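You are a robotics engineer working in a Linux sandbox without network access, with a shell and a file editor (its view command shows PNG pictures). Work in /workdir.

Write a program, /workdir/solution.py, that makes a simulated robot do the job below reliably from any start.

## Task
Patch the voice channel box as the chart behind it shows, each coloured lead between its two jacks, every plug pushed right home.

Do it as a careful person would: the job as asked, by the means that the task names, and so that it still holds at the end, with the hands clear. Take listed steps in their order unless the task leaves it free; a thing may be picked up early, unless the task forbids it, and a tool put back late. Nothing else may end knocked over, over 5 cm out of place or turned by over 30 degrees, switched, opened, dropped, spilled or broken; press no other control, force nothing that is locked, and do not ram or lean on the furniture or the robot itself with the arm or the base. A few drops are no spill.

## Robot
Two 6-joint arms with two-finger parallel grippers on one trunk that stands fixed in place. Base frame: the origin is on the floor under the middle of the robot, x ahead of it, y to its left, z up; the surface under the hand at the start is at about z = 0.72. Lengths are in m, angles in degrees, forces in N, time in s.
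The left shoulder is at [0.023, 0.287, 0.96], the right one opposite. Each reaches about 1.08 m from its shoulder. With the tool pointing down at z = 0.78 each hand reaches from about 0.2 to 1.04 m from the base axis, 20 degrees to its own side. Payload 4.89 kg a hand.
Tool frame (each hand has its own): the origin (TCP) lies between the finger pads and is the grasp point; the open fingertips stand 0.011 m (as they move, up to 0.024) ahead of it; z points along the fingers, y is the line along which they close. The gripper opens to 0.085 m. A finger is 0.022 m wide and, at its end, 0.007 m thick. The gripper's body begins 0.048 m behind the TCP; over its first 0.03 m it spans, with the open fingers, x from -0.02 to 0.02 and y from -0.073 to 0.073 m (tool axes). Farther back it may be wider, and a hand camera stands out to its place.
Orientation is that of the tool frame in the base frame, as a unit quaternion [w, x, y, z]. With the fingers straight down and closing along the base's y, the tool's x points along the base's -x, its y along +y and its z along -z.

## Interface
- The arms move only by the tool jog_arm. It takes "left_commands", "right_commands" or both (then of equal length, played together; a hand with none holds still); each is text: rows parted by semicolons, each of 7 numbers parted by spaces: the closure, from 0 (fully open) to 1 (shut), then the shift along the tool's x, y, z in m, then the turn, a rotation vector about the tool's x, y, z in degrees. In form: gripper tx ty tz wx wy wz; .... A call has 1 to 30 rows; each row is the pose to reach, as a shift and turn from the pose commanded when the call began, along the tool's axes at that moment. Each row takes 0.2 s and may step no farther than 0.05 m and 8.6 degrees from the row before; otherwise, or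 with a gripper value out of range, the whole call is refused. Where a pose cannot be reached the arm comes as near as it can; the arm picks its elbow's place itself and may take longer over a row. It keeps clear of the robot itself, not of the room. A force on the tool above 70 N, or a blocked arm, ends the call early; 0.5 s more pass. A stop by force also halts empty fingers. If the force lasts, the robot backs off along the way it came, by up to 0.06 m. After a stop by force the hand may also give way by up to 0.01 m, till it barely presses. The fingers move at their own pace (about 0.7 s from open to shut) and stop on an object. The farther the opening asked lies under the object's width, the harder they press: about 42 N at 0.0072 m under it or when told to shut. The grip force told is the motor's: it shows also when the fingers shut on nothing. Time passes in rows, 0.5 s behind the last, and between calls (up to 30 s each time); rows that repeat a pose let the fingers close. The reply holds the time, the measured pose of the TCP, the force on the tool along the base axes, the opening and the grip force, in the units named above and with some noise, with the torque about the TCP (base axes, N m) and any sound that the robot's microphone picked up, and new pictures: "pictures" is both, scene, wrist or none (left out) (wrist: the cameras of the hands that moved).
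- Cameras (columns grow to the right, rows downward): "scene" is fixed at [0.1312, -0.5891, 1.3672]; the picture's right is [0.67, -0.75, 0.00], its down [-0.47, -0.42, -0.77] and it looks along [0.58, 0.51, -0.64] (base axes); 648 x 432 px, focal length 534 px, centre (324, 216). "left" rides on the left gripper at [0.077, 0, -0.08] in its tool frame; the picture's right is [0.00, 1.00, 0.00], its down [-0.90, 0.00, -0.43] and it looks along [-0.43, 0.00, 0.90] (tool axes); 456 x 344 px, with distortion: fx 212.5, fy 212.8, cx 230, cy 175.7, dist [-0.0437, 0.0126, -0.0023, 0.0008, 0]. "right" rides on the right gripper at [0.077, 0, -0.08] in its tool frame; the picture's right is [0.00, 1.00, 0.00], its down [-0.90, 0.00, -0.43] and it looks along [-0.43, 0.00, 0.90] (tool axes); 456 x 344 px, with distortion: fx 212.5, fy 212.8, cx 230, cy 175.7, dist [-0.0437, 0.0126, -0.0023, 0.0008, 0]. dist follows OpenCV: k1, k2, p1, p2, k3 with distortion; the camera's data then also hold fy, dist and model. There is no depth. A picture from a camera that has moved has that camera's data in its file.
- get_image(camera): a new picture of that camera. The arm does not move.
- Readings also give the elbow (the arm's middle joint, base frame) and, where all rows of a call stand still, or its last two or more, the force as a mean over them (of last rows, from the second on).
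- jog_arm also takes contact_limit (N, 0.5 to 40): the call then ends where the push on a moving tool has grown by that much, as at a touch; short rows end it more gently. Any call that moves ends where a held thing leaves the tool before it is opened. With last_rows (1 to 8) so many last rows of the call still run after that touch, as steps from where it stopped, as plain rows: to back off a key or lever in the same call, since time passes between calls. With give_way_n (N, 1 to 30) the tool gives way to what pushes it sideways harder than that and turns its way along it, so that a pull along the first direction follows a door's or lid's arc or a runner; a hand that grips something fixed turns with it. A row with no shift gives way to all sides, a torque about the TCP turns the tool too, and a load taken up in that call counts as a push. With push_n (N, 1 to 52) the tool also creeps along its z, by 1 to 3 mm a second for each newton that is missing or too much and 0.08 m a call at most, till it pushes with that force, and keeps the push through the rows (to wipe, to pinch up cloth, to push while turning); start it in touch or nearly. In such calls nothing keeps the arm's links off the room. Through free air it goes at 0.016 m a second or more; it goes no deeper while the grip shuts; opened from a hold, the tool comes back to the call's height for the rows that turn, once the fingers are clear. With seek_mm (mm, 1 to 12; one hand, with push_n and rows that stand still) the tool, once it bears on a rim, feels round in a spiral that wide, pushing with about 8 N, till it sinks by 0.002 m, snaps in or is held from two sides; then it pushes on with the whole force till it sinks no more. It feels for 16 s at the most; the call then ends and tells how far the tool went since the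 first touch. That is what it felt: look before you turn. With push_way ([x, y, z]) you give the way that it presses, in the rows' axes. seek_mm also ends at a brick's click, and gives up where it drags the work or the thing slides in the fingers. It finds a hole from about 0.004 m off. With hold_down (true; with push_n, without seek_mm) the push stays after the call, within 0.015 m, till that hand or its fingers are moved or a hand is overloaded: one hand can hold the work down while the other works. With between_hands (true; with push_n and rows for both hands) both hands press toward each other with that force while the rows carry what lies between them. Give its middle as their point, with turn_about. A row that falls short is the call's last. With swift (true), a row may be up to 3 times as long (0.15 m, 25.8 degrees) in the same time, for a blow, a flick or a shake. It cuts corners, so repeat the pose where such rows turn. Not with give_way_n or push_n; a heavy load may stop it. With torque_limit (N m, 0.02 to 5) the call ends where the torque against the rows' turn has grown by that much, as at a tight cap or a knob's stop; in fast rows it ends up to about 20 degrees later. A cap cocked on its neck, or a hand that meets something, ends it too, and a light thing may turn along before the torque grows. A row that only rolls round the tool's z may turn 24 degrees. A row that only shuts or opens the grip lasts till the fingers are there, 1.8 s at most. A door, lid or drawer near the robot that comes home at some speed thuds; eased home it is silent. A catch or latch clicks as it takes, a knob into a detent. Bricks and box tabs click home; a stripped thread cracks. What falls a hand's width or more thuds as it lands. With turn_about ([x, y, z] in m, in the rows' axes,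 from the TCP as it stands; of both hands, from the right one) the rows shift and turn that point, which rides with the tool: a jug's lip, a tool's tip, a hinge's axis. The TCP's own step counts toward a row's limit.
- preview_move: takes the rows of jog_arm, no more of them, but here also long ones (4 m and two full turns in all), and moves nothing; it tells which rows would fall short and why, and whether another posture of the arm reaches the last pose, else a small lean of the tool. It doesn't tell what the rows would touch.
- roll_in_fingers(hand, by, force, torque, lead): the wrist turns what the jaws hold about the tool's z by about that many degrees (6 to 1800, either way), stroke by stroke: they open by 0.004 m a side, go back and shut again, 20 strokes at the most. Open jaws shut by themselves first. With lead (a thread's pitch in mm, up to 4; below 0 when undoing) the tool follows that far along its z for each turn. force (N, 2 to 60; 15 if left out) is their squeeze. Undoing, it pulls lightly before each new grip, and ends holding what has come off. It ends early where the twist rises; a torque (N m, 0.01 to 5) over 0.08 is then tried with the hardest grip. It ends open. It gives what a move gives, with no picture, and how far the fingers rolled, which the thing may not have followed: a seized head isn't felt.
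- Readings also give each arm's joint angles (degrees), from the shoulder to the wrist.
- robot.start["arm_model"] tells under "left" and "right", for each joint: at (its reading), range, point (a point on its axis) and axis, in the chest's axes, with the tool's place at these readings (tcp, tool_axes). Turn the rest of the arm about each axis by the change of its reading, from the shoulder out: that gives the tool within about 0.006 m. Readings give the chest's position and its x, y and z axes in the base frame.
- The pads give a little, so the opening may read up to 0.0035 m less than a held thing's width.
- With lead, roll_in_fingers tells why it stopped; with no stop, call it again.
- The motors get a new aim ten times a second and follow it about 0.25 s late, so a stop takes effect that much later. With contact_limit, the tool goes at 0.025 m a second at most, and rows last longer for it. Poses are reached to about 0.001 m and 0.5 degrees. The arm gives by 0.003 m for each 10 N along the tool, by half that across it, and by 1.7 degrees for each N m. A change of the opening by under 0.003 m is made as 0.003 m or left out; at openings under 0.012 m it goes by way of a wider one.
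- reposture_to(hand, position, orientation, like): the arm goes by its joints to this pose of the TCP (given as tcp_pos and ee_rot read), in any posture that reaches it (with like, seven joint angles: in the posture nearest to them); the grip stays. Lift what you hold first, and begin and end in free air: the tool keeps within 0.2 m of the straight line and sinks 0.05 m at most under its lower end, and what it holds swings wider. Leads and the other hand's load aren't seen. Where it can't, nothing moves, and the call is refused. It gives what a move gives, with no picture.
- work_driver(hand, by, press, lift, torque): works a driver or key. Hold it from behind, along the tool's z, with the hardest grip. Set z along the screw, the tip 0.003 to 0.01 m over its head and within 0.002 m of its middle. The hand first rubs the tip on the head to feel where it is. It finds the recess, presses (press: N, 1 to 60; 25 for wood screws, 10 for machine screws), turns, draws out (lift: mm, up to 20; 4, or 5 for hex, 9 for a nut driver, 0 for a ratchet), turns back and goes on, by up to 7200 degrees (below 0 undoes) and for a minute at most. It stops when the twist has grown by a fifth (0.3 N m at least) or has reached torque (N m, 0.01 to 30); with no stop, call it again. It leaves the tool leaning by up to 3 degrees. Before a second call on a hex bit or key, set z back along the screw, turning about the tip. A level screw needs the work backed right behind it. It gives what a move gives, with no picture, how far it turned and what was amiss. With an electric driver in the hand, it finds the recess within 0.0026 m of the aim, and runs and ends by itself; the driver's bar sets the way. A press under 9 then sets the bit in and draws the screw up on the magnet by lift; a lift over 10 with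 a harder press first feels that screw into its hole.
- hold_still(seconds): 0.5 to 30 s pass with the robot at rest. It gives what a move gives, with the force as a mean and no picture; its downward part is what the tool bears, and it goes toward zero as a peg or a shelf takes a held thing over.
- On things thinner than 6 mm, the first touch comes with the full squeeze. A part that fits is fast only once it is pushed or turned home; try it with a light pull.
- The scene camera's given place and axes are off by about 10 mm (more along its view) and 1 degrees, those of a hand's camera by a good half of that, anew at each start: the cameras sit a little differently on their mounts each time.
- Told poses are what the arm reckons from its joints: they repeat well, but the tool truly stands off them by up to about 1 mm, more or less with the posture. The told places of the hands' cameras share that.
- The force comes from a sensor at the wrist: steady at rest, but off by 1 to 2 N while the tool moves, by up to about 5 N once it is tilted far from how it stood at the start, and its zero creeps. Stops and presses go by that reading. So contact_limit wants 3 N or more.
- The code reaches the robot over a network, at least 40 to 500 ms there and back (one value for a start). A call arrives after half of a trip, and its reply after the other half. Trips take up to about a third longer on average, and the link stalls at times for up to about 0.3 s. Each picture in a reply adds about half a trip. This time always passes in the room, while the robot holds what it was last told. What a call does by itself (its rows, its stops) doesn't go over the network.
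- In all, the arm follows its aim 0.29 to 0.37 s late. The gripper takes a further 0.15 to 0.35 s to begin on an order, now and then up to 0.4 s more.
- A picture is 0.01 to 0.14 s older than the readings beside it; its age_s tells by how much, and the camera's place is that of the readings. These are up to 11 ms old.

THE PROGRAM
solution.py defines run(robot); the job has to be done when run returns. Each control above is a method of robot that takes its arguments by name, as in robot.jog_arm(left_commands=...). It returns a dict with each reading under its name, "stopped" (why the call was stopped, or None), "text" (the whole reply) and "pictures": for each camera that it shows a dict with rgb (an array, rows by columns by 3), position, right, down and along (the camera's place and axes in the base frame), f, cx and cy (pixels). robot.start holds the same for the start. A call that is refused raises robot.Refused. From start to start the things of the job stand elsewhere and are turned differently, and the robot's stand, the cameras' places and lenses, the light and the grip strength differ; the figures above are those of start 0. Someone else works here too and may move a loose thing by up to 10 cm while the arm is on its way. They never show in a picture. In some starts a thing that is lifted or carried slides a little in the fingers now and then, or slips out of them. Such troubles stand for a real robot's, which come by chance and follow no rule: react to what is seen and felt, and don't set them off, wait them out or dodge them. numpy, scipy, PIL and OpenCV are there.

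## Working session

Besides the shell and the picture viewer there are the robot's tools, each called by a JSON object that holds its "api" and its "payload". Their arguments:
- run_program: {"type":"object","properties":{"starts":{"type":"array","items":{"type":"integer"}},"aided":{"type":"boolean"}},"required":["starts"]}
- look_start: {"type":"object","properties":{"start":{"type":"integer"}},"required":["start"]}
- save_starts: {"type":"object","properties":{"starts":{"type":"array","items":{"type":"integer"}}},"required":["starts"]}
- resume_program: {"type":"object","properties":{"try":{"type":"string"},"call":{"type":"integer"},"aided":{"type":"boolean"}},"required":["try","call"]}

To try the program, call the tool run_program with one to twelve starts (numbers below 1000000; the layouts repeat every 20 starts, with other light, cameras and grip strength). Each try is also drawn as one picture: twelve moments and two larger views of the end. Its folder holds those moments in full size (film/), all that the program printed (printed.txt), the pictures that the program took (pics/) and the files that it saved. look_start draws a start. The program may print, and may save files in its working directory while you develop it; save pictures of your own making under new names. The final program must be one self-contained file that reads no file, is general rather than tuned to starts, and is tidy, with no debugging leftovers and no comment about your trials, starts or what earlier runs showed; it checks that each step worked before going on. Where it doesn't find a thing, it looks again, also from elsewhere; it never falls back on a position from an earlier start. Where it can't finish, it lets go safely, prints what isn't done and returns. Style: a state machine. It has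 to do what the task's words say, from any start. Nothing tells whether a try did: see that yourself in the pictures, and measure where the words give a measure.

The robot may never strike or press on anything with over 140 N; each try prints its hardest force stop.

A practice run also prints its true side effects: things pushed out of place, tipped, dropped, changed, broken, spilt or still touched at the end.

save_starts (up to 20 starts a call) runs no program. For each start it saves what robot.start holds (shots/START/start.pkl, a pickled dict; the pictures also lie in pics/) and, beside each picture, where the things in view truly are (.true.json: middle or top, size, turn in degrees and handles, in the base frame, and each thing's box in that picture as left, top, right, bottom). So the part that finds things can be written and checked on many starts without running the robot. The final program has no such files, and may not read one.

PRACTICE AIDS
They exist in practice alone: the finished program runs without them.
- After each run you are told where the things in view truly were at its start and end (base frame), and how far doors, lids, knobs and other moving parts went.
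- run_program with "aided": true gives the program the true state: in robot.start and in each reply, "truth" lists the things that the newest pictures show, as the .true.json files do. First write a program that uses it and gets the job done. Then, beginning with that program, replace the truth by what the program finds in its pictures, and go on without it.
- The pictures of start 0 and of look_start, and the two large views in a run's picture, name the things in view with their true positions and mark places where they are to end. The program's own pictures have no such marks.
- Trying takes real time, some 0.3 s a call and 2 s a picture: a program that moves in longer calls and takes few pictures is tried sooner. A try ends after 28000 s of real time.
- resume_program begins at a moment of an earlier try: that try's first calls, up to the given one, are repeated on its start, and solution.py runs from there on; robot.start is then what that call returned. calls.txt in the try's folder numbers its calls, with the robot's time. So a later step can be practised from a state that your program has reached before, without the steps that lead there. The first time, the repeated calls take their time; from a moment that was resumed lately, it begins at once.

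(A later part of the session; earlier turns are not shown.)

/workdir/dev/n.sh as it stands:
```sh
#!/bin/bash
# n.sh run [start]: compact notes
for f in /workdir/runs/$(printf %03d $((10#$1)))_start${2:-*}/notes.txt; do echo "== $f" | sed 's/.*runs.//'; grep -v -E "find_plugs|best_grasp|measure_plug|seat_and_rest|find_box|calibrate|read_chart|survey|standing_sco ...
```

```bash
cd /workdir/dev; ./n.sh 048 104 | sed -n 150,420p | cut -c1-150
```

```text
[957] regrip red I2 true 0.5 0.1 8.9 tilt 0 pitch 45
[959] grip_standing red I2 true 0.5 0.1 8.9 tilt 1 pitch 45
[960] clear_jack red I2 
[961] sweep red I2 
[963] cord_cover white 0.020
[963] cord_cover blue 0.000
[963] cord_cover yellow 0.005
[963] cord_cover red 0.000
[965] ! sweep left [0.6205, -0.0249, 0.8277] F [-0.6, 1.3, 1.7] o133 lim 4 r11 contact
[974] enter red I2 true 0.4 -0.9 35.9 tilt 0 pitch 45
[977] push red I2 true 0.4 -0.9 25.9 tilt 1 pitch 45
[991] ! push left [0.6214, -0.0304, 0.7977] F [2.7, 4.2, 12.9] o133 lim None snap 
[992] steps 10:4 12:6 15:4 16:4 18:5 19:8 19:11 20:15 20:17 26:11 26:12 27:15 27:18 30:21S -> regrip
[992] regrip red I2 true 0.4 -0.9 5.9 tilt 0 pitch 45
[994] grip_standing red I2 true 0.5 0.1 5.9 tilt 0 pitch 45
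[996] push red I2 true 0.4 -0.9 5.9 tilt 0 pitch 45
[1004] steps 25:4 26:8 26:12 26:16 26:19 26:23 27:25 -> regrip
[1004] regrip red I2 true 0.4 -0.9 5.9 tilt 0 pitch 45
[1006] grip_standing red I2 true 0.4 -0.9 5.9 tilt 0 pitch 45
[1007] make_way red I2 
[1011] ! make_way left [0.5515, -0.0372, 0.8414] F [1.0, 0.7, 1.2] o213 lim 4 r13 contact
[1014] ! make_way left [0.5566, -0.0365, 0.8341] F [2.0, 1.0, 1.3] o213 lim 4 r13 contact
[1017] ! make_way left [0.5409, -0.0366, 0.8438] F [1.6, 0.8, 1.3] o213 lim 4 r15 contact
[1022] reach_in white I3 
[1028] grip_standing white I3 true 0.2 0.0 5.9 tilt 1 pitch 45
[1029] twist white I3 
[1072] release white I3 true 0.2 0.0 5.9 tilt 0 pitch 45
[1079] reach_in red I2 
[1085] grip_standing red I2 true 0.5 0.1 9.9 tilt 1 pitch 45
[1087] push red I2 true 0.4 -0.9 9.9 tilt 1 pitch 45
[1098] steps 22:4 22:8 22:10 24:11 26:12 27:14 27:17 27:21 28:24 29:26 -> regrip
[1098] regrip red I2 true 0.4 -0.9 5.9 tilt 1 pitch 45
[1100] grip_standing red I2 true 0.4 -0.9 5.9 tilt 1 pitch 45
[1102] push red I2 true 0.4 -0.9 5.9 tilt 1 pitch 45
[1111] steps 25:3 25:7 25:11 25:15 25:19 25:22 26:24 28:26 -> regrip
[1111] regrip red I2 true 0.4 -0.9 5.9 tilt 1 pitch 45
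[1113] grip_standing red I2 true 0.4 -0.9 5.9 tilt 1 pitch 45
[1114] clear_jack red I2 
[1115] ! clear_jack left [0.6216, -0.0308, 0.8365] F [-0.7, 2.4, 1.3] o133 lim 18 pop 
[1115] sweep red I2 
[1117] cord_cover white 0.020
[1117] cord_cover blue 0.000
[1117] cord_cover yellow 0.000
[1117] cord_cover red 0.000
[1119] ! sweep left [0.6218, -0.0365, 0.8313] F [-0.5, 1.3, 2.2] o133 lim 4 r7 contact
[1128] enter red I2 true 1.5 0.0 35.9 tilt 1 pitch 45
[1131] push red I2 true 0.4 -0.9 25.9 tilt 1 pitch 46
[1144] ! push left [0.6204, -0.0307, 0.801] F [-4.9, 3.6, 12.5] o133 lim None snap 
[1146] steps 10:4 12:6 14:4 16:4 18:5 18:7 19:11 19:14 20:17 25:12 27:12 28:13 30:12S 30:19S -> release
[1146] release red I2 true 0.4 -0.9 5.9 tilt 1 pitch 46
[1149] ! release left [0.561, -0.0356, 0.8326] F [2.0, 1.1, 2.0] o213 lim 4 r11 contact
[1152] ! release left [0.5664, -0.0347, 0.8275] F [1.6, 0.1, 1.7] o213 lim 4 r10 contact
[1155] ! release left [0.5521, -0.0357, 0.8346] F [2.2, 0.8, 1.8] o213 lim 4 r12 contact
[1158] ! release left [0.5597, -0.0346, 0.8254] F [2.1, 0.2, 1.8] o213 lim 4 r11 contact
[1159] inspect red I2 
[1160] ! inspect left [0.3889, 0.5596, 1.1002] F [-0.8, 0.9, 1.1] o213 lim None pop, pop 
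[1172] measure_box blue O3 
[1190] reach_in blue O3 
[1196] grip_standing blue O3 true -148.3 305.2 5.9 tilt 0 pitch 45
[1197] release blue O3 true -148.3 305.2 5.9 tilt 0 pitch 45
[1204] measure_box blue O3 
[1222] locate blue O3 
[1284] give_up_grasp blue O3 
[1289] measure_box blue O3 
[1306] locate blue O3 
[1375] measure_box blue O3 
[1392] locate blue O3 
[1434] give_up_grasp blue O3 
[1439] measure_box blue O3 
[1456] reach_in blue I5 
[1462] grip_standing blue I5 true -116.2 417.7 5.9 tilt 0 pitch 45
[1463] release blue I5 true -116.2 417.7 5.9 tilt 0 pitch 45
[1469] measure_box blue O3 
[1486] locate blue O3 
[1516] ! take left [0.4337, 0.3221, 0.8141] F [-2.5, 1.3, 6.3] o136 lim 8 r2 contact
[1516] let_go blue O3 
[1522] measure_box blue O3 
[1539] locate blue O3 
[1555] give_up_grasp blue O3 
[1562] measure_box blue O3 
[1579] locate blue O3 
[1599] give_up_grasp blue O3 
[1604] measure_box blue O3 
[1621] locate blue O3 
[1676] give_up_grasp blue O3 
[1681] measure_box blue O3 
[1698] locate blue O3 
[1722] give_up_grasp blue O3 
[1727] measure_box blue O3 
[1744] locate blue O3 
[1775] !! reach take left h row 4 (row 4: joint 6 at its end (1 is at the shoulder); short by 0.001 m and 3.0 degrees)
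[1775] give_up_grasp blue O3 
[1781] measure_box blue O3 
[1798] locate blue O3 
[1855] give_up_grasp blue O3 
[1860] measure_box blue O3 
[1877] locate blue O3 
[1901] give_up_grasp blue O3 
[1908] measure_box blue O3 
[1925] locate blue O3 
[1963] measure_box white O4 
[1981] reach_in white O4 
[1987] grip_standing white O4 true -73.6 37.4 -39.1 tilt 90 pitch 45
[1988] release white O4 true -74.0 36.8 -39.1 tilt 90 pitch 45
[1995] measure_box white O4 
[2013] locate white O4 
[2037] let_go white O4 
[2044] measure_box white O4 
[2062] locate white O4 
[2072] tight route locate -0.009
[2092] stage white O4 
[2103] let_go white O4 
[2111] measure_box white O4 
[2129] locate white O4 
[2154] carry white O4 
[2156] line_up white O4 
[2158] enter white O4 true -5.7 97.9 -38.1 tilt 81 pitch 45
[2161] push white O4 true 2.2 0.2 25.9 tilt 0 pitch 45
[2177] steps 12:0 14:0 16:0 18:-0 20:-0 22:-0 24:-0 26:-0 28:0 30:0 32:-0 34:-0 36:-0 38:-0 41:0 -> regrip
[2177] regrip white O4 true 2.2 0.2 -5.1 tilt 0 pitch 46
[2179] grip_standing white O4 true -3.6 -16.0 -13.1 tilt 23 pitch 45
[2180] release white O4 true -3.6 -16.0 -13.1 tilt 24 pitch 45
[2187] measure_box white O4 
[2205] locate white O4 
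[2258] measure_box white O4 
[2276] locate white O4 
[2318] measure_box white O4 
[2336] locate white O4 
[2390] measure_box white O4 
[2408] reach_in white I3 
[2414] grip_standing white I3 true 25.3 62.2 -39.1 tilt 88 pitch 45
[2415] release white I3 true 25.3 62.2 -39.1 tilt 88 pitch 45
[2422] measure_box white O4 
[2440] locate white O4 
[2493] measure_box white O4 
[2511] locate white O4 
[2553] measure_box white O4 
[2571] locate white O4 
[2610] tight route locate -0.019
[2623] measure_box white O4 
[2641] locate white O4 
[2697] measure_box white O4 
[2715] locate white O4 
[2764] measure_box yellow O2 
[2782] reach_in yellow O2 
[2788] grip_standing yellow O2 true -118.0 280.4 5.9 tilt 0 pitch 45
[2789] release yellow O2 true -118.1 280.3 5.9 tilt 0 pitch 45
[2796] measure_box yellow O2 
[2814] locate yellow O2 
[2842] give_up_grasp yellow O2 
[2849] measure_box yellow O2 
[2866] locate yellow O2 
[2902] give_up_grasp yellow O2 
[2907] measure_box yellow O2 
[2924] locate yellow O2 
[2943] give_up_grasp yellow O2 
[2948] measure_box yellow O2 
[2965] reach_in yellow I4 
[2971] grip_standing yellow I4 true -77.3 361.9 5.9 tilt 0 pitch 45
[2972] release yellow I4 true -77.3 361.9 5.9 tilt 0 pitch 45
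[2978] measure_box yellow O2 
[2995] locate yellow O2 
[3050] ! take left [0.5558, 0.2311, 0.7986] F [-1.2, 1.3, 6.8] o139 lim 8 r3 contact
[3050] let_go yellow O2 
[3056] measure_box yellow O2 
[3073] locate yellow O2 
[3089] give_up_grasp yellow O2 
[3096] measure_box yellow O2 
[3113] locate yellow O2 
[3156] ! take left [0.5225, 0.2476, 0.8006] F [-2.2, 4.7, 2.3] o139 lim 8 r3 contact
[3156] let_go yellow O2 
[3162] measure_box yellow O2 
[3179] locate yellow O2 
[3203] give_up_grasp yellow O2 
[3208] measure_box yellow O2 
[3225] locate yellow O2 
[3264] ! take left [0.5479, 0.2275, 0.8] F [-1.3, -1.2, 5.2] o136 lim 8 r3 contact
[3264] let_go yellow O2 
[3270] measure_box yellow O2 
[3287] locate yellow O2 
[3341] tight route locate -0.02
[3345] tight route check_box -0.013
[3349] measure_box yellow O2 
[3366] locate yellow O2 
[3408] ! take left [0.554, 0.228, 0.8012] F [-1.6, -0.8, 2.5] o136 lim None r3 the held thing left the tool
[3409] ! take left [0.5541, 0.228, 0.8037] F [-1.1, 0.2, 5.7] o136 lim 8 r3 contact
[3409] let_go yellow O2 
[3415] measure_box yellow O2 
[3432] locate yellow O2 
[3499] measure_box yellow O2 
[3516] locate yellow O2 
[3586] measure_box yellow O2 
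[3603] locate yellow O2 
[3659] measure_box red O0 
[3676] reach_in red O0 
[3682] grip_standing red O0 true -43.3 167.9 5.9 tilt 0 pitch 45
[3683] release red O0 true -43.3 167.9 5.9 tilt 0 pitch 45
[3690] measure_box red O0 
[3707] locate red O0 
[3721] measure_box red O0 
[3738] locate red O0 
[3768] ! take left [0.5663, 0.2828, 0.8128] F [-1.9, 1.0, 7.2] o136 lim 8 r2 contact
[3768] let_go red O0 
[3774] measure_box red O0 
[3791] locate red O0 
[3821] ! take left [0.5668, 0.2843, 0.814] F [-1.9, 0.7, 5.0] o139 lim 8 r2 contact
[3821] let_go red O0 
[3827] measure_box red O0 
[3844] reach_in red I2 
[3850] grip_standing red I2 true -1.4 250.0 5.9 tilt 0 pitch 45
[3851] release red I2 true -1.4 250.0 5.9 tilt 0 pitch 45
[3857] measure_box red O0 
[3874] locate red O0 
[3904] ! take left [0.5488, 0.2855, 0.8212] F [-1.5, 2.2, 6.4] o136 lim 8 r3 contact
[3904] let_go red O0 
[3910] measure_box red O0 
[3927] locate red O0 
[3957] ! take left [0.5532, 0.2851, 0.8479] F [-0.2, 1.4, 4.6] o024 lim 8 r3 contact
[3957] let_go red O0 
[3963] measure_box red O0 
[3980] locate red O0 
[4002] ! take left [0.5721, 0.2815, 0.8781] F [0.0, 1.8, 1.2] o032 lim 8 pop 
[4003] stage red O0 
[4006] ! stage left [0.5765, 0.2792, 1.0648] F [-0.4, 1.7, -3.0] o032 lim 12 r20 contact
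[4007] put_down red O0 
[4009] let_go red O0 
[4016] measure_box red O0 
[4033] locate red O0 
[4056] stage red O0 
[4065] let_go red O0 
[4071] measure_box red O0 
[4088] locate red O0 
[4111] carry red O0 
[4114] ! carry left [0.4516, 0.033, 1.0915] F [1.4, 1.1, 1.7] o lim 12 thud r10 the held thing left the tool
[4115] put_down red O0 
[4115] let_go red O0 
[4121] measure_box red O0 
[4138] locate red O0 
[4162] carry red O0 
[4165] ! carry left [0.3807, 0.0718, 1.0662] F [1.5, 1.8, 1.2] o lim 12 thud r7 the held thing left the tool
[4166] put_down red O0 
[4166] let_go red O0 
[4172] measure_box red O0 
[4189] locate red O0 
[4201] !! reach aim left h row 2 (row 2: the arm would meet the robot's body; short by 0.033 m and 0.0 degrees)
[4201] give_up_grasp red O0 
[4202] !! reach withdraw left h row 1 (row 1: the arm would meet the robot's body; short by 0.004 m and 0.0 degrees)
[4204] !! reach withdraw left h row 1 (row 1: the arm would meet the robot's body; short by 0.005 m and 0.0 degrees)
[4206] !! reach withdraw left h row 1 (row 1: the arm would meet the robot's body; short by 0.005 m and 0.0 degrees)
[4208] !! reach withdraw left h row 1 (row 1: the arm would meet the robot's body; short by 0.005 m and 0.0 degrees)
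[4215] measure_box red O0 
[4232] locate red O0 
[4244] !! reach aim right row 15 (row 15: the arm would meet the other arm; short by 0.022 m and 4.0 degrees)
[4245] !! reach aim right row 1 (row 1: the arm would meet the other arm; short by 0.013 m and 0.0 degrees)
[4246] !! reach aim right row 1 (row 1: the arm would meet the other arm; short by 0.016 m and 1.0 degrees)
[4246] give_up_grasp red O0 
[4247] !! reach withdraw right row 1 (row 1: the arm would meet the other arm; short by 0.004 m and 0.0 degrees)
[4249] !! reach withdraw right row 1 (row 1: the arm would meet the other arm; short by 0.004 m and 0.0 degrees)
[4251] !! reach withdraw right row 1 (row 1: the arm would meet the other arm; short by 0.004 m and 0.0 degrees)
[4259] measure_box red O0 
[4276] locate red O0 
[4299] stage red O0 
[4302] ! stage left [0.3802, 0.1147, 1.1068] F [5.3, 2.0, -5.5] o133 lim 12 r19 contact
[4303] put_down red O0 
[4306] ! put_down left [0.3811, 0.1148, 0.7452] F [1.6, 1.3, 2.6] o133 lim 5 r24 contact
[4306] let_go red O0 
[4311] inspect red O0 
[4319] finish red O0 
```

```bash
cd /workdir/dev; cat lg.py; ls ../runs/048_start104 | head -20; cat src/60_arm.py; cat src/10_head.py
```

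```text
from lib import *
def load(run,start=None):
    f=glob.glob(f'/workdir/runs/{run:03d}_start{"*" if start is None else start}/log.pkl')[0]
    return pickle.load(open(f,'rb'))
def truths(r,name): return [t for t in r.get('truth',[]) if name in t['name']]
calls.txt
film
film.png
log.pkl
notes.txt
pics
printed.txt
solution.py
# ---------------------------------------------------------------- moving an arm

class Arm:
    """One arm with its latest readings, its camera's mount and the pose that it was last told."""

    def __init__(self, robot, hand):
        self.robot = robot
        self.hand = hand
        self.mount = np.zeros(6)
        self.closure = 0.0
        self.heard = ""
        self.unloaded = 0.0
        self.pose = Pose(np.zeros(3), 0.0, 0.0)
        self.take(robot.start)
        self.told_place, self.told_turn = self.pose.place, self.turn

    def take(self, reply):
        w, x, y, z = reply[f"{self.hand}_ee_rot"]
        self.turn = Rotation.from_quat([x, y, z, w])
        axes = self.turn.as_matrix()
        yaw = self.pose.yaw + wrapped(bearing(axes[:, 1]) - 90 - self.pose.yaw)
        pitch = np.degrees(np.arctan2(-axes[2, 0], -axes[2, 2]))
        self.pose = Pose(np.array(reply[f"{self.hand}_tcp_pos"], float), yaw, pitch)
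        self.opening = reply[f"{self.hand}_opening"]
        self.force = np.linalg.norm(reply[f"{self.hand}_force"])
        self.upthrust = reply.get(f"{self.hand}_mean force", reply[f"{self.hand}_force"])[2]
        self.stopped = reply["stopped"]
        self.heard += str(reply.get("heard", ""))

    def jog(self, places, turns, **options):
        """Sends poses as rows, which count from the told pose; tells whether the last one was reached."""
        back = self.told_turn.inv()
        rows = np.c_[np.full(len(places), self.closure), back.apply(places - self.told_place),
                     (back * turns).as_rotvec(degrees=True)]
        text = ";".join(" ".join(f"{value:.5f}" for value in row) for row in rows)
        try:
            reply = self.robot.jog_arm(**{f"{self.hand}_commands": text}, **options)
        except self.robot.Refused:
            return False
        self.take(reply)
        run, miss = places[-1] - self.told_place, self.pose.place - places[-1]
        turn_miss = (turns[-1].inv() * self.turn).as_rotvec()
        close = np.linalg.norm(miss) < 0.006 and np.linalg.norm(turn_miss) < 0.05
        if "row's line" in (self.stopped or "") and np.linalg.norm(rows[-1, 4:]) < 1:
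            self.told_place, self.told_turn = places[-1] + run * (miss @ run) / max(run @ run, 1e-12), turns[-1]
        elif self.stopped or ("out of reach" in reply["text"] and not close):
            self.told_place, self.told_turn = self.pose.place, self.turn
        else:
            trust = np.interp(np.linalg.norm(run), [0.0, 0.2], [0.15, 0.6]) * (self.force < 8)
            self.told_place = places[-1] + trust * miss
            self.told_turn = turns[-1] * Rotation.from_rotvec(trust * turn_miss)
        return close and not self.stopped

    def stand(self, count):
        self.jog(np.tile(self.told_place, (count, 1)), Rotation.concatenate([self.told_turn] * count))

    def move(self, goal, step=0.03, turn=5.0, **options):
        """Goes straight to a pose, gently at both ends; tells whether it got there."""
        start = Pose(self.told_place, self.pose.yaw, self.pose.pitch)
        lean = (Rotation.from_matrix(start.axes()).inv() * self.told_turn).as_rotvec(degrees=True)
        count = int(start.steps_to(goal, step, turn) + np.linalg.norm(lean) / turn) + 1
        shares = np.arange(1, count + 1) / count
        if "contact_limit" not in options and count <= 28:
            shares = shares ** 2 * (3 - 2 * shares)
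        calls = max((count + 27) // 28, int(abs(goal.pitch - start.pitch) / 50) + 1)
        for part in np.array_split(shares, calls):
            part = np.r_[part, part[-1], part[-1]]
            poses = [start.towards(goal, share) for share in part]
            turns = (Rotation.from_matrix([pose.axes() for pose in poses])
                     * Rotation.from_rotvec(np.outer(1 - part, lean), degrees=True))
            if not self.jog(np.array([pose.place for pose in poses]), turns, **options):
                return False
        return True

    def feel(self, goal, limit, step=0.005):
        """Goes slowly to a pose, but no farther than a push of limit newtons."""
        return self.move(goal, step=step, turn=3.0, contact_limit=limit)

    def feel_along(self, poses, limit):
        return all(self.feel(pose, limit) for pose in poses)

    def leave(self, ways):
        """Goes off by the first of these ways on which no cord holds the hand back."""
        start = self.pose
        for way in ways:
            passed = list(itertools.takewhile(lambda pose: self.feel(pose, 4), way))
            if len(passed) == len(way):
                break
            for pose in passed[::-1] or [start]:
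                self.move(pose, 0.01)

    def tare(self):
        self.unloaded = self.upthrust

    def pressing(self):
        return self.upthrust - self.unloaded

    def grip(self, opening):
        self.closure = float(np.clip(1 - opening / FULL_OPENING, 0.0, 1.0))
        self.stand(3)

    def holds_plug(self):
        return self.closure == 1.0 and abs(self.opening - 2 * PLUG_RADIUS) < 0.0018

    def holds_something(self):
        return self.closure == 1.0 and self.opening > 0.0015

    def view(self):
        return View(self.robot.get_image(camera=self.hand)["pictures"][self.hand], self.mount)


"""Patches the voice channel box as its chart shows.

The hand cameras are calibrated on the box's panel, the wiring is read from the chart, and the
leads are patched one by one.  A plug is taken from the table with the hand slanted along it, so
that a quarter turn of the wrist points the pin down with the hand in front of the jack.  A plug
that cannot be taken like that is first carried to a free spot in front of the box.
"""
import itertools
from collections import Counter
from dataclasses import dataclass, replace

import cv2
import numpy as np
from scipy import ndimage
from scipy.optimize import least_squares, minimize
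from scipy.spatial.distance import cdist
from scipy.spatial.transform import Rotation

HANDS = ("left", "right")
SIDE = {"left": 1.0, "right": -1.0}
UP = np.array([0.0, 0.0, 1.0])
TABLE_Z = 0.72
CLUTTER_HEIGHT = 0.11

# The left arm (the right one is its mirror image) and the hand, in the tool frame.
SHOULDER_PLACE = np.array([0.06, 0.42, 0.96])
UPPER_ARM, FOREARM = 0.425, 0.392
WRIST_OFFSET, WRIST_LINK, HAND_LENGTH = 0.1333, 0.0997, 0.242
MOST_WRIST_FOLD = 47.0
CAMERA_PLACE = np.array([0.077, 0.0, -0.08])
CAMERA_LOOK = np.array([-0.43, 0.0, 0.903])
CAMERA_TILT = 25.5
PAD_HALF_WIDTH = 0.011
PAD_END = 0.0235
FULL_OPENING = 0.085
GRASP_OPENING = 0.025
RELEASE_OPENING = 0.021
PARKING_PLACE = np.array([0.39, 0.56, 1.10])
ARMS_APART = 0.03

# The box and its panel: u runs to the right, v toward the front edge.
PANEL_HEIGHT = 0.046
BOX_HALF = np.array([0.140, 0.070])
MODULE_WIDTH = 0.041
MODULE_HALF_LENGTH = 0.066
RING_RADIUS = 0.0096
ROW_V = {"OUT": -0.002, "IN": 0.040}
MODULES = ("MIC PRE", "GATE", "DE-ESS", "COMP", "EQ", "REC")
MODULE_RGB = np.array([(1.55, 0.60, 0.55), (0.78, 0.78, 0.78), (0.45, 0.98, 0.62),
                       (0.50, 0.80, 1.30), (1.50, 1.15, 0.45), (1.00, 0.75, 1.20)])
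RING_RGB = {"OUT": np.full(3, 2.0), "IN": np.full(3, 0.4)}
JACKS = [("OUT", column) for column in range(5)] + [("IN", column) for column in range(1, 6)]

# The chart: a leaning sheet with an enlarged drawing of the panel.
CHART_SLOPE = 62.0
CHART_SCALE = 1.178
CHART_DRAWING_UP = 0.179
CHART_HALF_WIDTH = 0.21
CHART_LENGTH = 0.30

# A plug, measured along its axis from the barrel's middle toward the tip.
COLOURS = ("red", "yellow", "white", "blue")
PLUG_RADIUS = 0.0065
BARREL_HALF = 0.013
SHOULDER = 0.019
TIP = 0.049
TAIL = -0.024

TETHER = 0.23
HANG_HEIGHT = 1.14
PIN = TIP - SHOULDER
LIFT_OVER_JACK = PIN + 0.005
LIFT_OVER_CORDS = PIN + 0.075
STANDING = 0.008
EASY_PUSH, HARD_PUSH = 16.0, 25.0
TWIST = 140.0
MOST_TRIES = 18


def unit(vector):
    vector = np.asarray(vector, float)
    return vector / np.linalg.norm(vector, axis=-1, keepdims=True)


def heading(degrees):
    """Level unit vector, turned from straight ahead to the left."""
    angle = np.radians(degrees)
    return np.array([np.cos(angle), np.sin(angle), 0.0])


def bearing(vector):
    return float(np.degrees(np.arctan2(vector[1], vector[0])))


def wrapped(degrees):
    return (degrees + 180.0) % 360.0 - 180.0


def bell(value, width):
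    return np.exp(-0.5 * (value / width) ** 2)


def flat_distance(a, b):
    return np.linalg.norm((np.asarray(a) - np.asarray(b))[..., :2], axis=-1)


def best_of(options):
    return max(options, key=lambda option: option[0])[1]


def segment_distance(points, start, end):
    run = end - start
    share = np.clip((points - start) @ run / max(run @ run, 1e-12), 0.0, 1.0)
    return np.linalg.norm(points - start - share[..., None] * run, axis=-1)
```

```bash
cd /workdir/dev; cat src/70_plans.py; cat src/50_room.py
```

```text
# ---------------------------------------------------------------- planning

@dataclass
class Grasp:
    """A way to take a plug; a direct one lets it go on into a jack."""
    hand: str
    plug: Plug
    pose: Pose
    along: float
    direct: bool
    merit: float

    def lookout(self):
        return self.pose.backed(0.06).shifted(UP * 0.02)

    def fitted_to(self, plug):
        """The same grasp on a better measure of its plug."""
        yaw = self.pose.yaw + wrapped(bearing(plug.way) - bearing(self.plug.way))
        pitch = self.pose.pitch - self.direct * (plug.rise() - self.plug.rise())
        return replace(self, plug=plug, pose=grasp_pose(plug, yaw, pitch).shifted(plug.way * self.along))


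def own_yaw(hand, yaw):
    """The yaw among its full turns that lies in the range of this arm's wrist."""
    return wrapped(yaw + 30 * SIDE[hand]) - 30 * SIDE[hand]


def grasp_pose(plug, yaw, pitch):
    """The pose whose pads reach well under the plug's axis and end short of its shoulder."""
    along = plug.way @ tool_axes(yaw, pitch)
    along = along * np.sign(along[0])
    low_side = -1.0 if along[2] > -1e-6 else 1.0
    corner = np.array([low_side * PAD_HALF_WIDTH, 0.0, PAD_END])
    middle = (corner - 0.005 * np.array([-along[2], 0.0, along[0]])
              - low_side * along * max(2 * PAD_HALF_WIDTH * along[0] - BARREL_HALF, 0.002))
    return pose_with(middle, plug.middle, yaw, pitch)


def grasps(room, plug, hands, direct, neighbours=()):
    """The ways to take a plug that the arms can reach: by its barrel, or failing that by its cone or its pin."""
    tail = bearing(-plug.way)
    if direct:
        options = [(tail, -slant - plug.rise(), 0.0, abs(slant - 45) / 30) for slant in (45, 40, 35)]
    else:
        options = [(tail + flip, pitch, along, abs(pitch) / 100 + flip / 2000 + 0.5 * (along != 0))
                   for flip in (0, 180) for pitch in (0, -15, 15, -30, 30) for along in (0.0, -0.024, 0.034)]
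    for hand, (yaw, pitch, along, cost) in itertools.product(hands, options):
        pose = grasp_pose(plug, own_yaw(hand, yaw), pitch).shifted(plug.way * along)
        grasp = Grasp(hand, plug, pose, along, direct, 0.0)
        gap = min(room.clearance(hand, at, GRASP_OPENING) for at in (pose.shifted(UP * 0.006 * (not direct)), grasp.lookout()))
        wrist = pose.backed(HAND_LENGTH).place
        tall_things_near = wrist[0] > room.box.middle[0] - 0.1 and not room.in_lane(wrist, 0.04)
        if gap > (0.008 if direct else 0.0) and not (tall_things_near and abs(pitch) > 20):
            grasp.merit = (direct + 30 * min(gap, 0.025) - cost + 0.1 * SIDE[hand] * np.tanh(wrist[1] / 0.15)
                           - 0.2 * abs(plug.middle[1] - room.box.middle[1]) - 0.6 * room.failures_near(pose)
                           - 1.8 * max((under_fingers(pose, other) for other in neighbours), default=0.0))
            yield grasp


def under_fingers(pose, plug):
    """How squarely the opened fingers would come down on this plug, from 0 to 1."""
    tips = pose.place + np.array([(x, y * (GRASP_OPENING / 2 + 0.003), PAD_END - 0.005)
                                  for x in (-0.008, 0.008) for y in (-1, 1)]) @ pose.axes().T
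    gap = min(segment_distance(tips, plug.point(-BARREL_HALF), plug.point(SHOULDER)).min() - PLUG_RADIUS,
              segment_distance(tips, plug.point(TAIL), plug.point(TIP)).min() - 0.003)
    return np.interp(gap, [0.0, 0.0045], [1.0, 0.0])


def best_grasp(room, plugs, hands):
    found = [grasp for plug in plugs for direct in (True, False)
             for grasp in grasps(room, plug, hands, direct, [other for other in plugs if other is not plug])]
    return max(found, key=lambda grasp: grasp.merit, default=None)


def side_lookouts(room, grasp):
    """Poses that show a plug from both sides of the hand's way to it."""
    for side in (-1, 1):
        poses = [grasp.lookout().shifted(heading(grasp.pose.yaw + 90) * side * 0.07 + UP * height)
                 for height in (0.03, 0.06, 0.10)]
        yield from [pose for pose in poses if room.clearance(grasp.hand, pose, FULL_OPENING) > 0.025][:1]


def squarely_held(colour):
    """A plug in the tool frame, as a faultless direct grasp holds it."""
    plug = Plug(colour, np.zeros(3), heading(180))
    return grasp_pose(plug, 0.0, -45.0).to_tool(plug)


def upright_pose(held, place, yaw):
    """The pose that holds a plug pin down with its shoulder at this place."""
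    return pose_with(held.point(SHOULDER), place, yaw, np.degrees(np.arctan2(held.way[0], held.way[2])))


def way_out(seat):
    """The poses by which the hand leaves a plug that is home, with the fingers trailing over the cords."""
    away = -heading(seat.yaw)
    return [seat.backed(0.03), seat.shifted(away * 0.11 + UP * 0.045), seat.shifted(away * 0.19 + UP * 0.10)]


def way_out_of_loop(seat):
    """The same for a hand over whose back a cord has fallen: it stands upright, so that the cord slides off."""
    return [seat.backed(0.03)] + [Pose(seat.place - heading(seat.yaw) * back + UP * rise, seat.yaw, pitch)
                                  for back, rise, pitch in ((0.09, 0.03, 0), (0.17, 0.0, -15), (0.25, 0.02, -15))]


def ways_up(room, hand, pose):
    """Ways by which the open hand leaves the table for a place beyond the reach of a loop that hangs from the box."""
    front, side, back = -heading(room.box.yaw), heading(room.box.yaw + 90), -pose.axes()[:, 2]
    off_box = front * max(0.15 - room.to_box(pose.backed(0.03).place), 0.0)
    legs = [(back * 0.03, off_box + UP * 0.05), (back * 0.09, off_box)]
    legs += [((way + UP) * 0.02, way * 0.09) for way in (front, side, -side)]
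    ways = []
    for first, second in legs:
        upright = within_reach(hand, Pose(pose.place + first + second, pose.yaw, 0.0))
        ways.append([pose.shifted(first), upright, within_reach(hand, upright.raised_to(0.98))])
    return sorted(ways, key=lambda way: room.clearance(hand, way[1], GRASP_OPENING) < 0.005)


def seats(room, hand, held, jack):
    """Poses with the plug home in its jack, each with a merit for keeping off the other plugs."""
    for turn in range(-45, 46, 5):
        pose = upright_pose(held, room.box.jack(jack), room.box.yaw + turn)
        way = [pose, pose.shifted(UP * PIN / 2), pose.shifted(UP * LIFT_OVER_CORDS)] + way_out(pose)
        gap = min(room.clearance(hand, at, RELEASE_OPENING, but=jack) for at in way)
        yield 400 * min(gap, 0.005) - abs(turn) / 100 - 0.6 * room.failures_near(pose), pose


def sweeps(room, hand, skim, jack, turn):
    """Four strokes of the pin along the panel, away from its jack and as long as there is room."""
    spot = room.box.jack(jack)
    for way in map(heading, room.box.yaw + turn + np.arange(0, 360, 90)):
        def free(length):
            uv = room.box.axes() @ (spot + way * length - room.box.middle)
            return (np.all(np.abs(uv) < BOX_HALF - 0.003)
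                    and all(flat_distance(spot + way * length, room.box.jack(other)) > 0.017 for other in room.seated)
                    and room.clearance(hand, skim.shifted(way * length), 2 * PLUG_RADIUS) > 0.001)

        yield skim.shifted(way * max(itertools.takewhile(free, np.arange(0.004, 0.045, 0.002)), default=0.0))


def resting_places(room, colour, jack):
    """Places for a plug within its cord's reach of a jack, each with a merit for being bare and easy to grasp."""
    anchor = room.box.jack(jack)
    for turn in range(-66, 67, 6):
        way = heading(room.box.yaw + 180 + turn)
        plug = Plug(colour, anchor + way * TETHER + UP * (TABLE_Z + PLUG_RADIUS - anchor[2]), way)
        free = room.on_map(room.to_anything, plug.point(np.linspace(-0.05, TIP, 8))).min()
        off_plugs = min([segment_distance(room.box.jack(other), anchor, anchor + way * TETHER)
                         for other in room.seated if other != jack] + [0.03])
        dragged = Plug(colour, plug.point(-0.02), way)
        direct = max((grasp.merit for grasp in grasps(room, dragged, HANDS, True)), default=0.0)
        yield 30 * min(free, 0.04) + 20 * off_plugs + direct - abs(turn) / 200, plug


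def taut_line(room, hand, held, jack, lying):
    """Two poses on a steep line from a seated plug, the second beyond its cord's reach; lying is the hand's pose at the table."""
    top = room.box.jack(jack) + UP * (SHOULDER - TAIL)
    way = unit(unit((lying.place - top) * [1, 1, 0]) + UP * 1.7)
    for lean in (50, 35, 20, 0):
        poses = [pose_with(held.point(TAIL), top + way * length, lying.yaw, -lean * np.sign(held.way[0]))
                 for length in (0.17, 0.33)]
        if all(room.clearance(hand, pose, GRASP_OPENING) > 0.02 for pose in poses):
            break
    return poses


def seat_and_rest(room, hand, held, jack):
    """A seat for a lead's first plug and a place for the other one, to which the cord runs well aside of the pin."""
    pairs = itertools.product(seats(room, hand, held, jack), resting_places(room, held.colour, jack))
    return best_of((seat_merit + rest_merit + min(abs(wrapped(bearing(-rest.way) - seat.yaw)), 70) / 25, (seat, rest))
                   for (seat_merit, seat), (rest_merit, rest) in pairs)


class MouthSearch:
    """The odds of where a jack's mouth lies from where the pin is expected, learnt from light touches.

    A plug turns in the fingers far more easily than it moves across them, so most of the doubt
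    lies ahead of the hand and behind it.  A touch near the mouth sinks into its bevel.
    """
    AHEAD, ASIDE, LEVEL = np.meshgrid(np.arange(-0.009, 0.0101, 0.0005), np.arange(-0.003, 0.0031, 0.0005),
                                      np.arange(-0.006, 0.0061, 0.0005), indexing="ij")

    def __init__(self):
        self.odds = ((4 * bell(self.AHEAD - 0.0005, 0.001) + bell(self.AHEAD - 0.0005, 0.0045))
                     * (bell(self.ASIDE, 0.0007) + 0.03) * (bell(self.LEVEL, 0.0012) + 0.05))

    def best(self):
        chance = ndimage.gaussian_filter(self.odds.sum(2), 1.6)
        at = np.unravel_index(np.argmax(chance), chance.shape) + (0,)
        return self.AHEAD[at], self.ASIDE[at]

    def missed(self, ahead, aside, sunk):
        off = np.hypot(self.AHEAD - ahead, self.ASIDE - aside)
        bevel = np.interp(off, [0.001, 0.002, 0.003, 0.004], [0.003, 0.002, 0.0006, 0.0])
        self.odds *= (bell(sunk - self.LEVEL - bevel, 0.0008) + 0.02) * np.interp(off, [0.0008, 0.002], [0.05, 1.0])
        self.odds = ndimage.gaussian_filter1d(self.odds, 1.0, axis=0) / self.odds.sum()


def route(room, arm, goal, other):
    """The lowest way over the table that keeps an arm clear, as a list of poses, and by how much it does."""
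    def gap(pose):
        return room.clearance(arm.hand, pose, arm.opening, True, other)

    ends = [(pose.place, gap(pose) - 0.002) for pose in (arm.pose, goal)]

    def margin(pose):
        return gap(pose) - min([0.028] + [least + 0.15 * np.linalg.norm(pose.place - end) for end, least in ends])

    options = []
    for upright, height in itertools.product((False, True), (0.0, 0.90, 0.96, 1.02, 1.08)):
        high = [pose.raised_to(height) for pose in (arm.pose, goal)]
        poses = [arm.pose] + [Pose(pose.place, pose.yaw, 10.0) if upright else pose for pose in high] + [goal]
        least = min(margin(a.towards(b, share)) for a, b in zip(poses, poses[1:])
                    for share in np.linspace(0, 1, 2 + int(a.steps_to(b, 0.03, 10))))
        options.append((least, [b for a, b in zip(poses, poses[1:]) if a.steps_to(b, 0.001, 0.2) > 1]))
        if least >= 0:
            break
    return max(options, key=lambda option: option[0])


def patching_order(wiring):
    """The colours in an order that leaves the way to each OUT jack free of a plug in front of it."""
    def blocked(order):
        return sum(wiring[early][1][1] == wiring[late][0][1] for early, late in itertools.combinations(order, 2))

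    from_the_right = sorted(wiring, key=lambda colour: -sum(column for _, column in wiring[colour]))
    return list(min(itertools.permutations(from_the_right), key=blocked))


# ---------------------------------------------------------------- the arms' shape and the room

def tool_axes(yaw, pitch):
    ahead, lean = heading(yaw), np.radians(pitch)
    return np.stack([-ahead * np.cos(lean) - UP * np.sin(lean), heading(yaw + 90),
                     ahead * np.sin(lean) - UP * np.cos(lean)], 1)


@dataclass
class Pose:
    """A place of the TCP.  The hand faces yaw, away from its camera, and leans that way by pitch."""
    place: np.ndarray
    yaw: float
    pitch: float

    def axes(self):
        return tool_axes(self.yaw, self.pitch)

    def shifted(self, shift):
        return Pose(self.place + shift, self.yaw, self.pitch)

    def backed(self, distance):
        return self.shifted(-distance * self.axes()[:, 2])

    def raised_to(self, height):
        return self.shifted(UP * max(height - self.place[2], 0.0))

    def towards(self, other, share):
        return Pose(self.place + share * (other.place - self.place), self.yaw + share * (other.yaw - self.yaw),
                    self.pitch + share * (other.pitch - self.pitch))

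    def steps_to(self, other, step, turn):
        return max(np.linalg.norm(other.place - self.place) / step,
                   np.hypot(other.yaw - self.yaw, other.pitch - self.pitch) / turn)

    def to_tool(self, plug):
        return Plug(plug.colour, (plug.middle - self.place) @ self.axes(), plug.way @ self.axes(), plug.score)

    def to_room(self, held):
        return Plug(held.colour, self.place + self.axes() @ held.middle, self.axes() @ held.way, held.score)


def pose_with(local, place, yaw, pitch):
    """The pose that brings a point of the tool frame to this place."""
    return Pose(place - tool_axes(yaw, pitch) @ local, yaw, pitch)


def camera_pose(target, distance, yaw, tilt):
    """The pose whose camera looks at target, tilted from straight down toward yaw."""
    return pose_with(CAMERA_PLACE + CAMERA_LOOK * distance, target, yaw, tilt - CAMERA_TILT)


def arm_joints(hand, pose):
    """The arm's joints from the wrist to the elbow, and how many degrees the tightest has to spare."""
    side, tool = SIDE[hand], pose.axes()[:, 2]
    shoulder = SHOULDER_PLACE * [1.0, side, 1.0]
    wrist = pose.place - HAND_LENGTH * tool
    turn = bearing(wrist - shoulder) + side * np.degrees(np.arcsin(min(WRIST_OFFSET / flat_distance(wrist, shoulder), 1)))
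    ahead, across = heading(turn), heading(turn + 90)
    link = unit(np.cross(tool, across))
    knuckle = wrist - WRIST_LINK * link
    forearm_end = knuckle + side * WRIST_OFFSET * across
    out, up = (forearm_end - shoulder) @ ahead, forearm_end[2] - shoulder[2]
    bend = np.arccos(np.clip((out ** 2 + up ** 2 - UPPER_ARM ** 2 - FOREARM ** 2) / (2 * UPPER_ARM * FOREARM), -1, 1))
    lift = np.arctan2(out, up) - np.arctan2(FOREARM * np.sin(bend), UPPER_ARM + FOREARM * np.cos(bend))
    elbow = shoulder + UPPER_ARM * (ahead * np.sin(lift) + UP * np.cos(lift))
    facing = -pose.axes()[:, 0]
    roll = np.degrees(np.arctan2(np.cross(facing, link) @ tool, facing @ link))
    roll = pose.yaw - turn + wrapped(roll - pose.yaw + turn)
    fold = np.degrees(np.arcsin(side * tool @ across))
    spare = min(np.degrees(bend) - 20, 160 - np.degrees(bend), 170 - abs(roll), 90 - abs(np.degrees(lift)),
                MOST_WRIST_FOLD - fold, fold + 65)
    return np.array([wrist, knuckle, forearm_end, elbow]), spare


def within_reach(hand, pose):
    """A pose, drawn toward the arm's shoulder as far as its reach demands."""
    inward = unit((SHOULDER_PLACE * [1.0, SIDE[hand], 1.0] - pose.place) * [1, 1, 0])
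    nearer = (pose.shifted(inward * distance) for distance in np.arange(0.0, 0.13, 0.01))
    return next((near for near in nearer if arm_joints(hand, near)[1] > 2), pose)


def hand_balls(opening):
    """Balls (x, y, z, radius) that fill the gripper and its camera, in the tool frame."""
    half = opening / 2
    finger = [(0.006, half + 0.003, z, 0.005) for z in (0.018, 0.009, 0.0, -0.009)]
    finger += [(0.008, half + 0.005, -0.020, 0.012), (0.006, half + 0.017, -0.033, 0.015),
               (0.004, 0.036 + 0.45 * half, -0.050, 0.017), (0.002, 0.043 + 0.3 * half, -0.068, 0.019)]
    balls = [(x * a, y * b, z, radius) for x, y, z, radius in finger for a in (-1, 1) for b in (-1, 1)]
    balls += [(0.0, y, -0.072, 0.024) for y in (-0.018, 0.018)]
    balls += [(0.0, 0.0, z, 0.042) for z in (-0.11, -0.14, -0.17, -0.20)]
    return np.array(balls + [(0.08, 0.0, -0.095, 0.028), (0.05, 0.0, -0.115, 0.025), (-0.036, 0.0, -0.10, 0.026)])


def arm_balls(hand, pose, opening):
    """Balls that fill an arm, as centres and radii, and the degrees that its joints have to spare."""
    joints, spare = arm_joints(hand, pose)
    links = np.concatenate([np.linspace(a, b, 4) for a, b in zip(joints, joints[1:])])
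    balls = hand_balls(opening)
    return (np.r_[pose.place + balls[:, :3] @ pose.axes().T, links],
            np.r_[balls[:, 3], np.full(len(links), 0.062)], spare)


def other_hand(hand):
    return HANDS[hand == HANDS[0]]


def parking_pose(hand):
    return Pose(PARKING_PLACE * [1.0, SIDE[hand], 1.0], 0.0, 0.0)


PARKED = {hand: arm_balls(hand, parking_pose(hand), FULL_OPENING) for hand in HANDS}


def block_distance(local, half):
    outside = np.abs(local) - half
    return np.linalg.norm(np.maximum(outside, 0), axis=-1) + np.minimum(outside.max(-1), 0)


class Room:
    """What is known of the table: the box, the chart, the seated plugs and where the top is bare."""
    STEP = 0.004
    CELLS = np.stack(np.meshgrid(np.arange(0.33, 1.0, STEP), np.arange(-0.66, 0.66, STEP), [TABLE_Z],
                                 indexing="ij"), -1)[:, :, 0]

    def __init__(self):
        self.box = None
        self.chart = None
        self.seated = {}
        self.failed_poses = []
        self.covered = np.zeros(self.CELLS.shape[:2], bool)
        self.to_clutter = np.ones(self.covered.shape)
        self.to_anything = np.ones(self.covered.shape)

    def map_table(self, views, colour=None):
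        """Takes over what the pictures show of the table; a lead of this colour counts as gone."""
        seen, bare = np.zeros((2,) + self.covered.shape, bool)
        for view in views:
            rgb = view.sample(cv2.GaussianBlur(view.balanced(), (0, 0), 0.8), self.CELLS)
            top = rgb.max(-1)
            clear = ndimage.binary_erosion(view.sees(self.CELLS) & (top > 0.3), iterations=2)
            seen |= clear
            bare |= clear & (top - rgb.min(-1) < 0.12 * top + 0.05) & (top > 0.42) & (top < 1.35)
            if colour is not None:
                own = view.sample(view.likeness(colour), self.CELLS) > 0.4
                bare |= ndimage.binary_dilation(own & ~ndimage.binary_opening(own, iterations=3), iterations=2)
        self.covered[seen] = ~bare[seen]
        solid = ndimage.binary_opening(self.covered, np.ones((7, 7))) & ~self.in_lane(self.CELLS, 0.0)
        self.to_clutter = ndimage.distance_transform_edt(~solid, self.STEP) if solid.any() else np.ones(solid.shape)
        self.to_anything = ndimage.distance_transform_edt(~self.covered, self.STEP)

    def on_map(self, field, points):
        cells = (points[..., :2] - self.CELLS[0, 0, :2]) / self.STEP
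        return ndimage.map_coordinates(field, np.moveaxis(cells, -1, 0), order=1, mode="nearest")

    def failures_near(self, pose):
        """About how often the hand has tried this pose in vain."""
        return sum(bell(pose.steps_to(failed, 0.008, 10.0), 1.0) for failed in self.failed_poses)

    def in_lane(self, points, margin):
        """Whether points lie in the strip of table that leads up to the chart."""
        return np.abs(points[..., 1] - (self.chart or self.box).middle[1]) < CHART_HALF_WIDTH + margin

    def to_box(self, points, swell=0.0):
        """Distance from the box; swell widens it and raises its top."""
        local = (points - self.box.middle + UP * PANEL_HEIGHT) @ np.r_[self.box.axes(), [UP]].T
        return block_distance(local, np.r_[BOX_HALF + swell / 3, PANEL_HEIGHT + swell])

    def to_chart(self, points):
        across, down = self.chart.axes()
        face = np.cross(down, across)
        centre = self.chart.middle + down * (CHART_DRAWING_UP - CHART_LENGTH / 2) - face * 0.03
        return block_distance((points - centre) @ np.array([across, down, face]).T,
                              np.array([CHART_HALF_WIDTH, CHART_LENGTH / 2, 0.03]))

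    def distance(self, points, passing, but):
        """Distance from all that stands on the table; a passing hand keeps off the patched cords too."""
        gaps = [np.hypot(self.on_map(self.to_clutter, points), np.maximum(points[:, 2] - TABLE_Z - CLUTTER_HEIGHT, 0))]
        if self.box is not None:
            gaps.append(self.to_box(points, 0.17 if passing and self.seated else 0.0))
        if self.chart is not None:
            gaps.append(self.to_chart(points))
        for jack in set(self.seated) - {but}:
            foot = self.box.jack(jack)
            gaps.append(segment_distance(points, foot, foot + UP * (SHOULDER + BARREL_HALF)) - PLUG_RADIUS)
            gaps.append(segment_distance(points, foot, foot + UP * 0.06) - 0.002)
        return np.min(gaps, 0)

    def clearance(self, hand, pose, opening, passing=False, other=None, but=None):
        """How far an arm stays off the room and the other arm (parked, unless given); negative if it cannot get there."""
        centres, radii, spare = arm_balls(hand, pose, opening)
        gaps = self.distance(centres, passing, but) - radii
        gaps = np.where(radii > 0.018, np.minimum(gaps, centres[:, 2] - TABLE_Z - radii), gaps)
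        other_centres, other_radii, _ = arm_balls(other.hand, other.pose, other.opening) if other else PARKED[other_hand(hand)]
        gaps = np.minimum(gaps, (cdist(centres, other_centres) - other_radii).min(1) - radii - ARMS_APART)
        return float(gaps.min() if spare >= 0 else min(gaps.min(), 0.002 * spare - 0.005))
```

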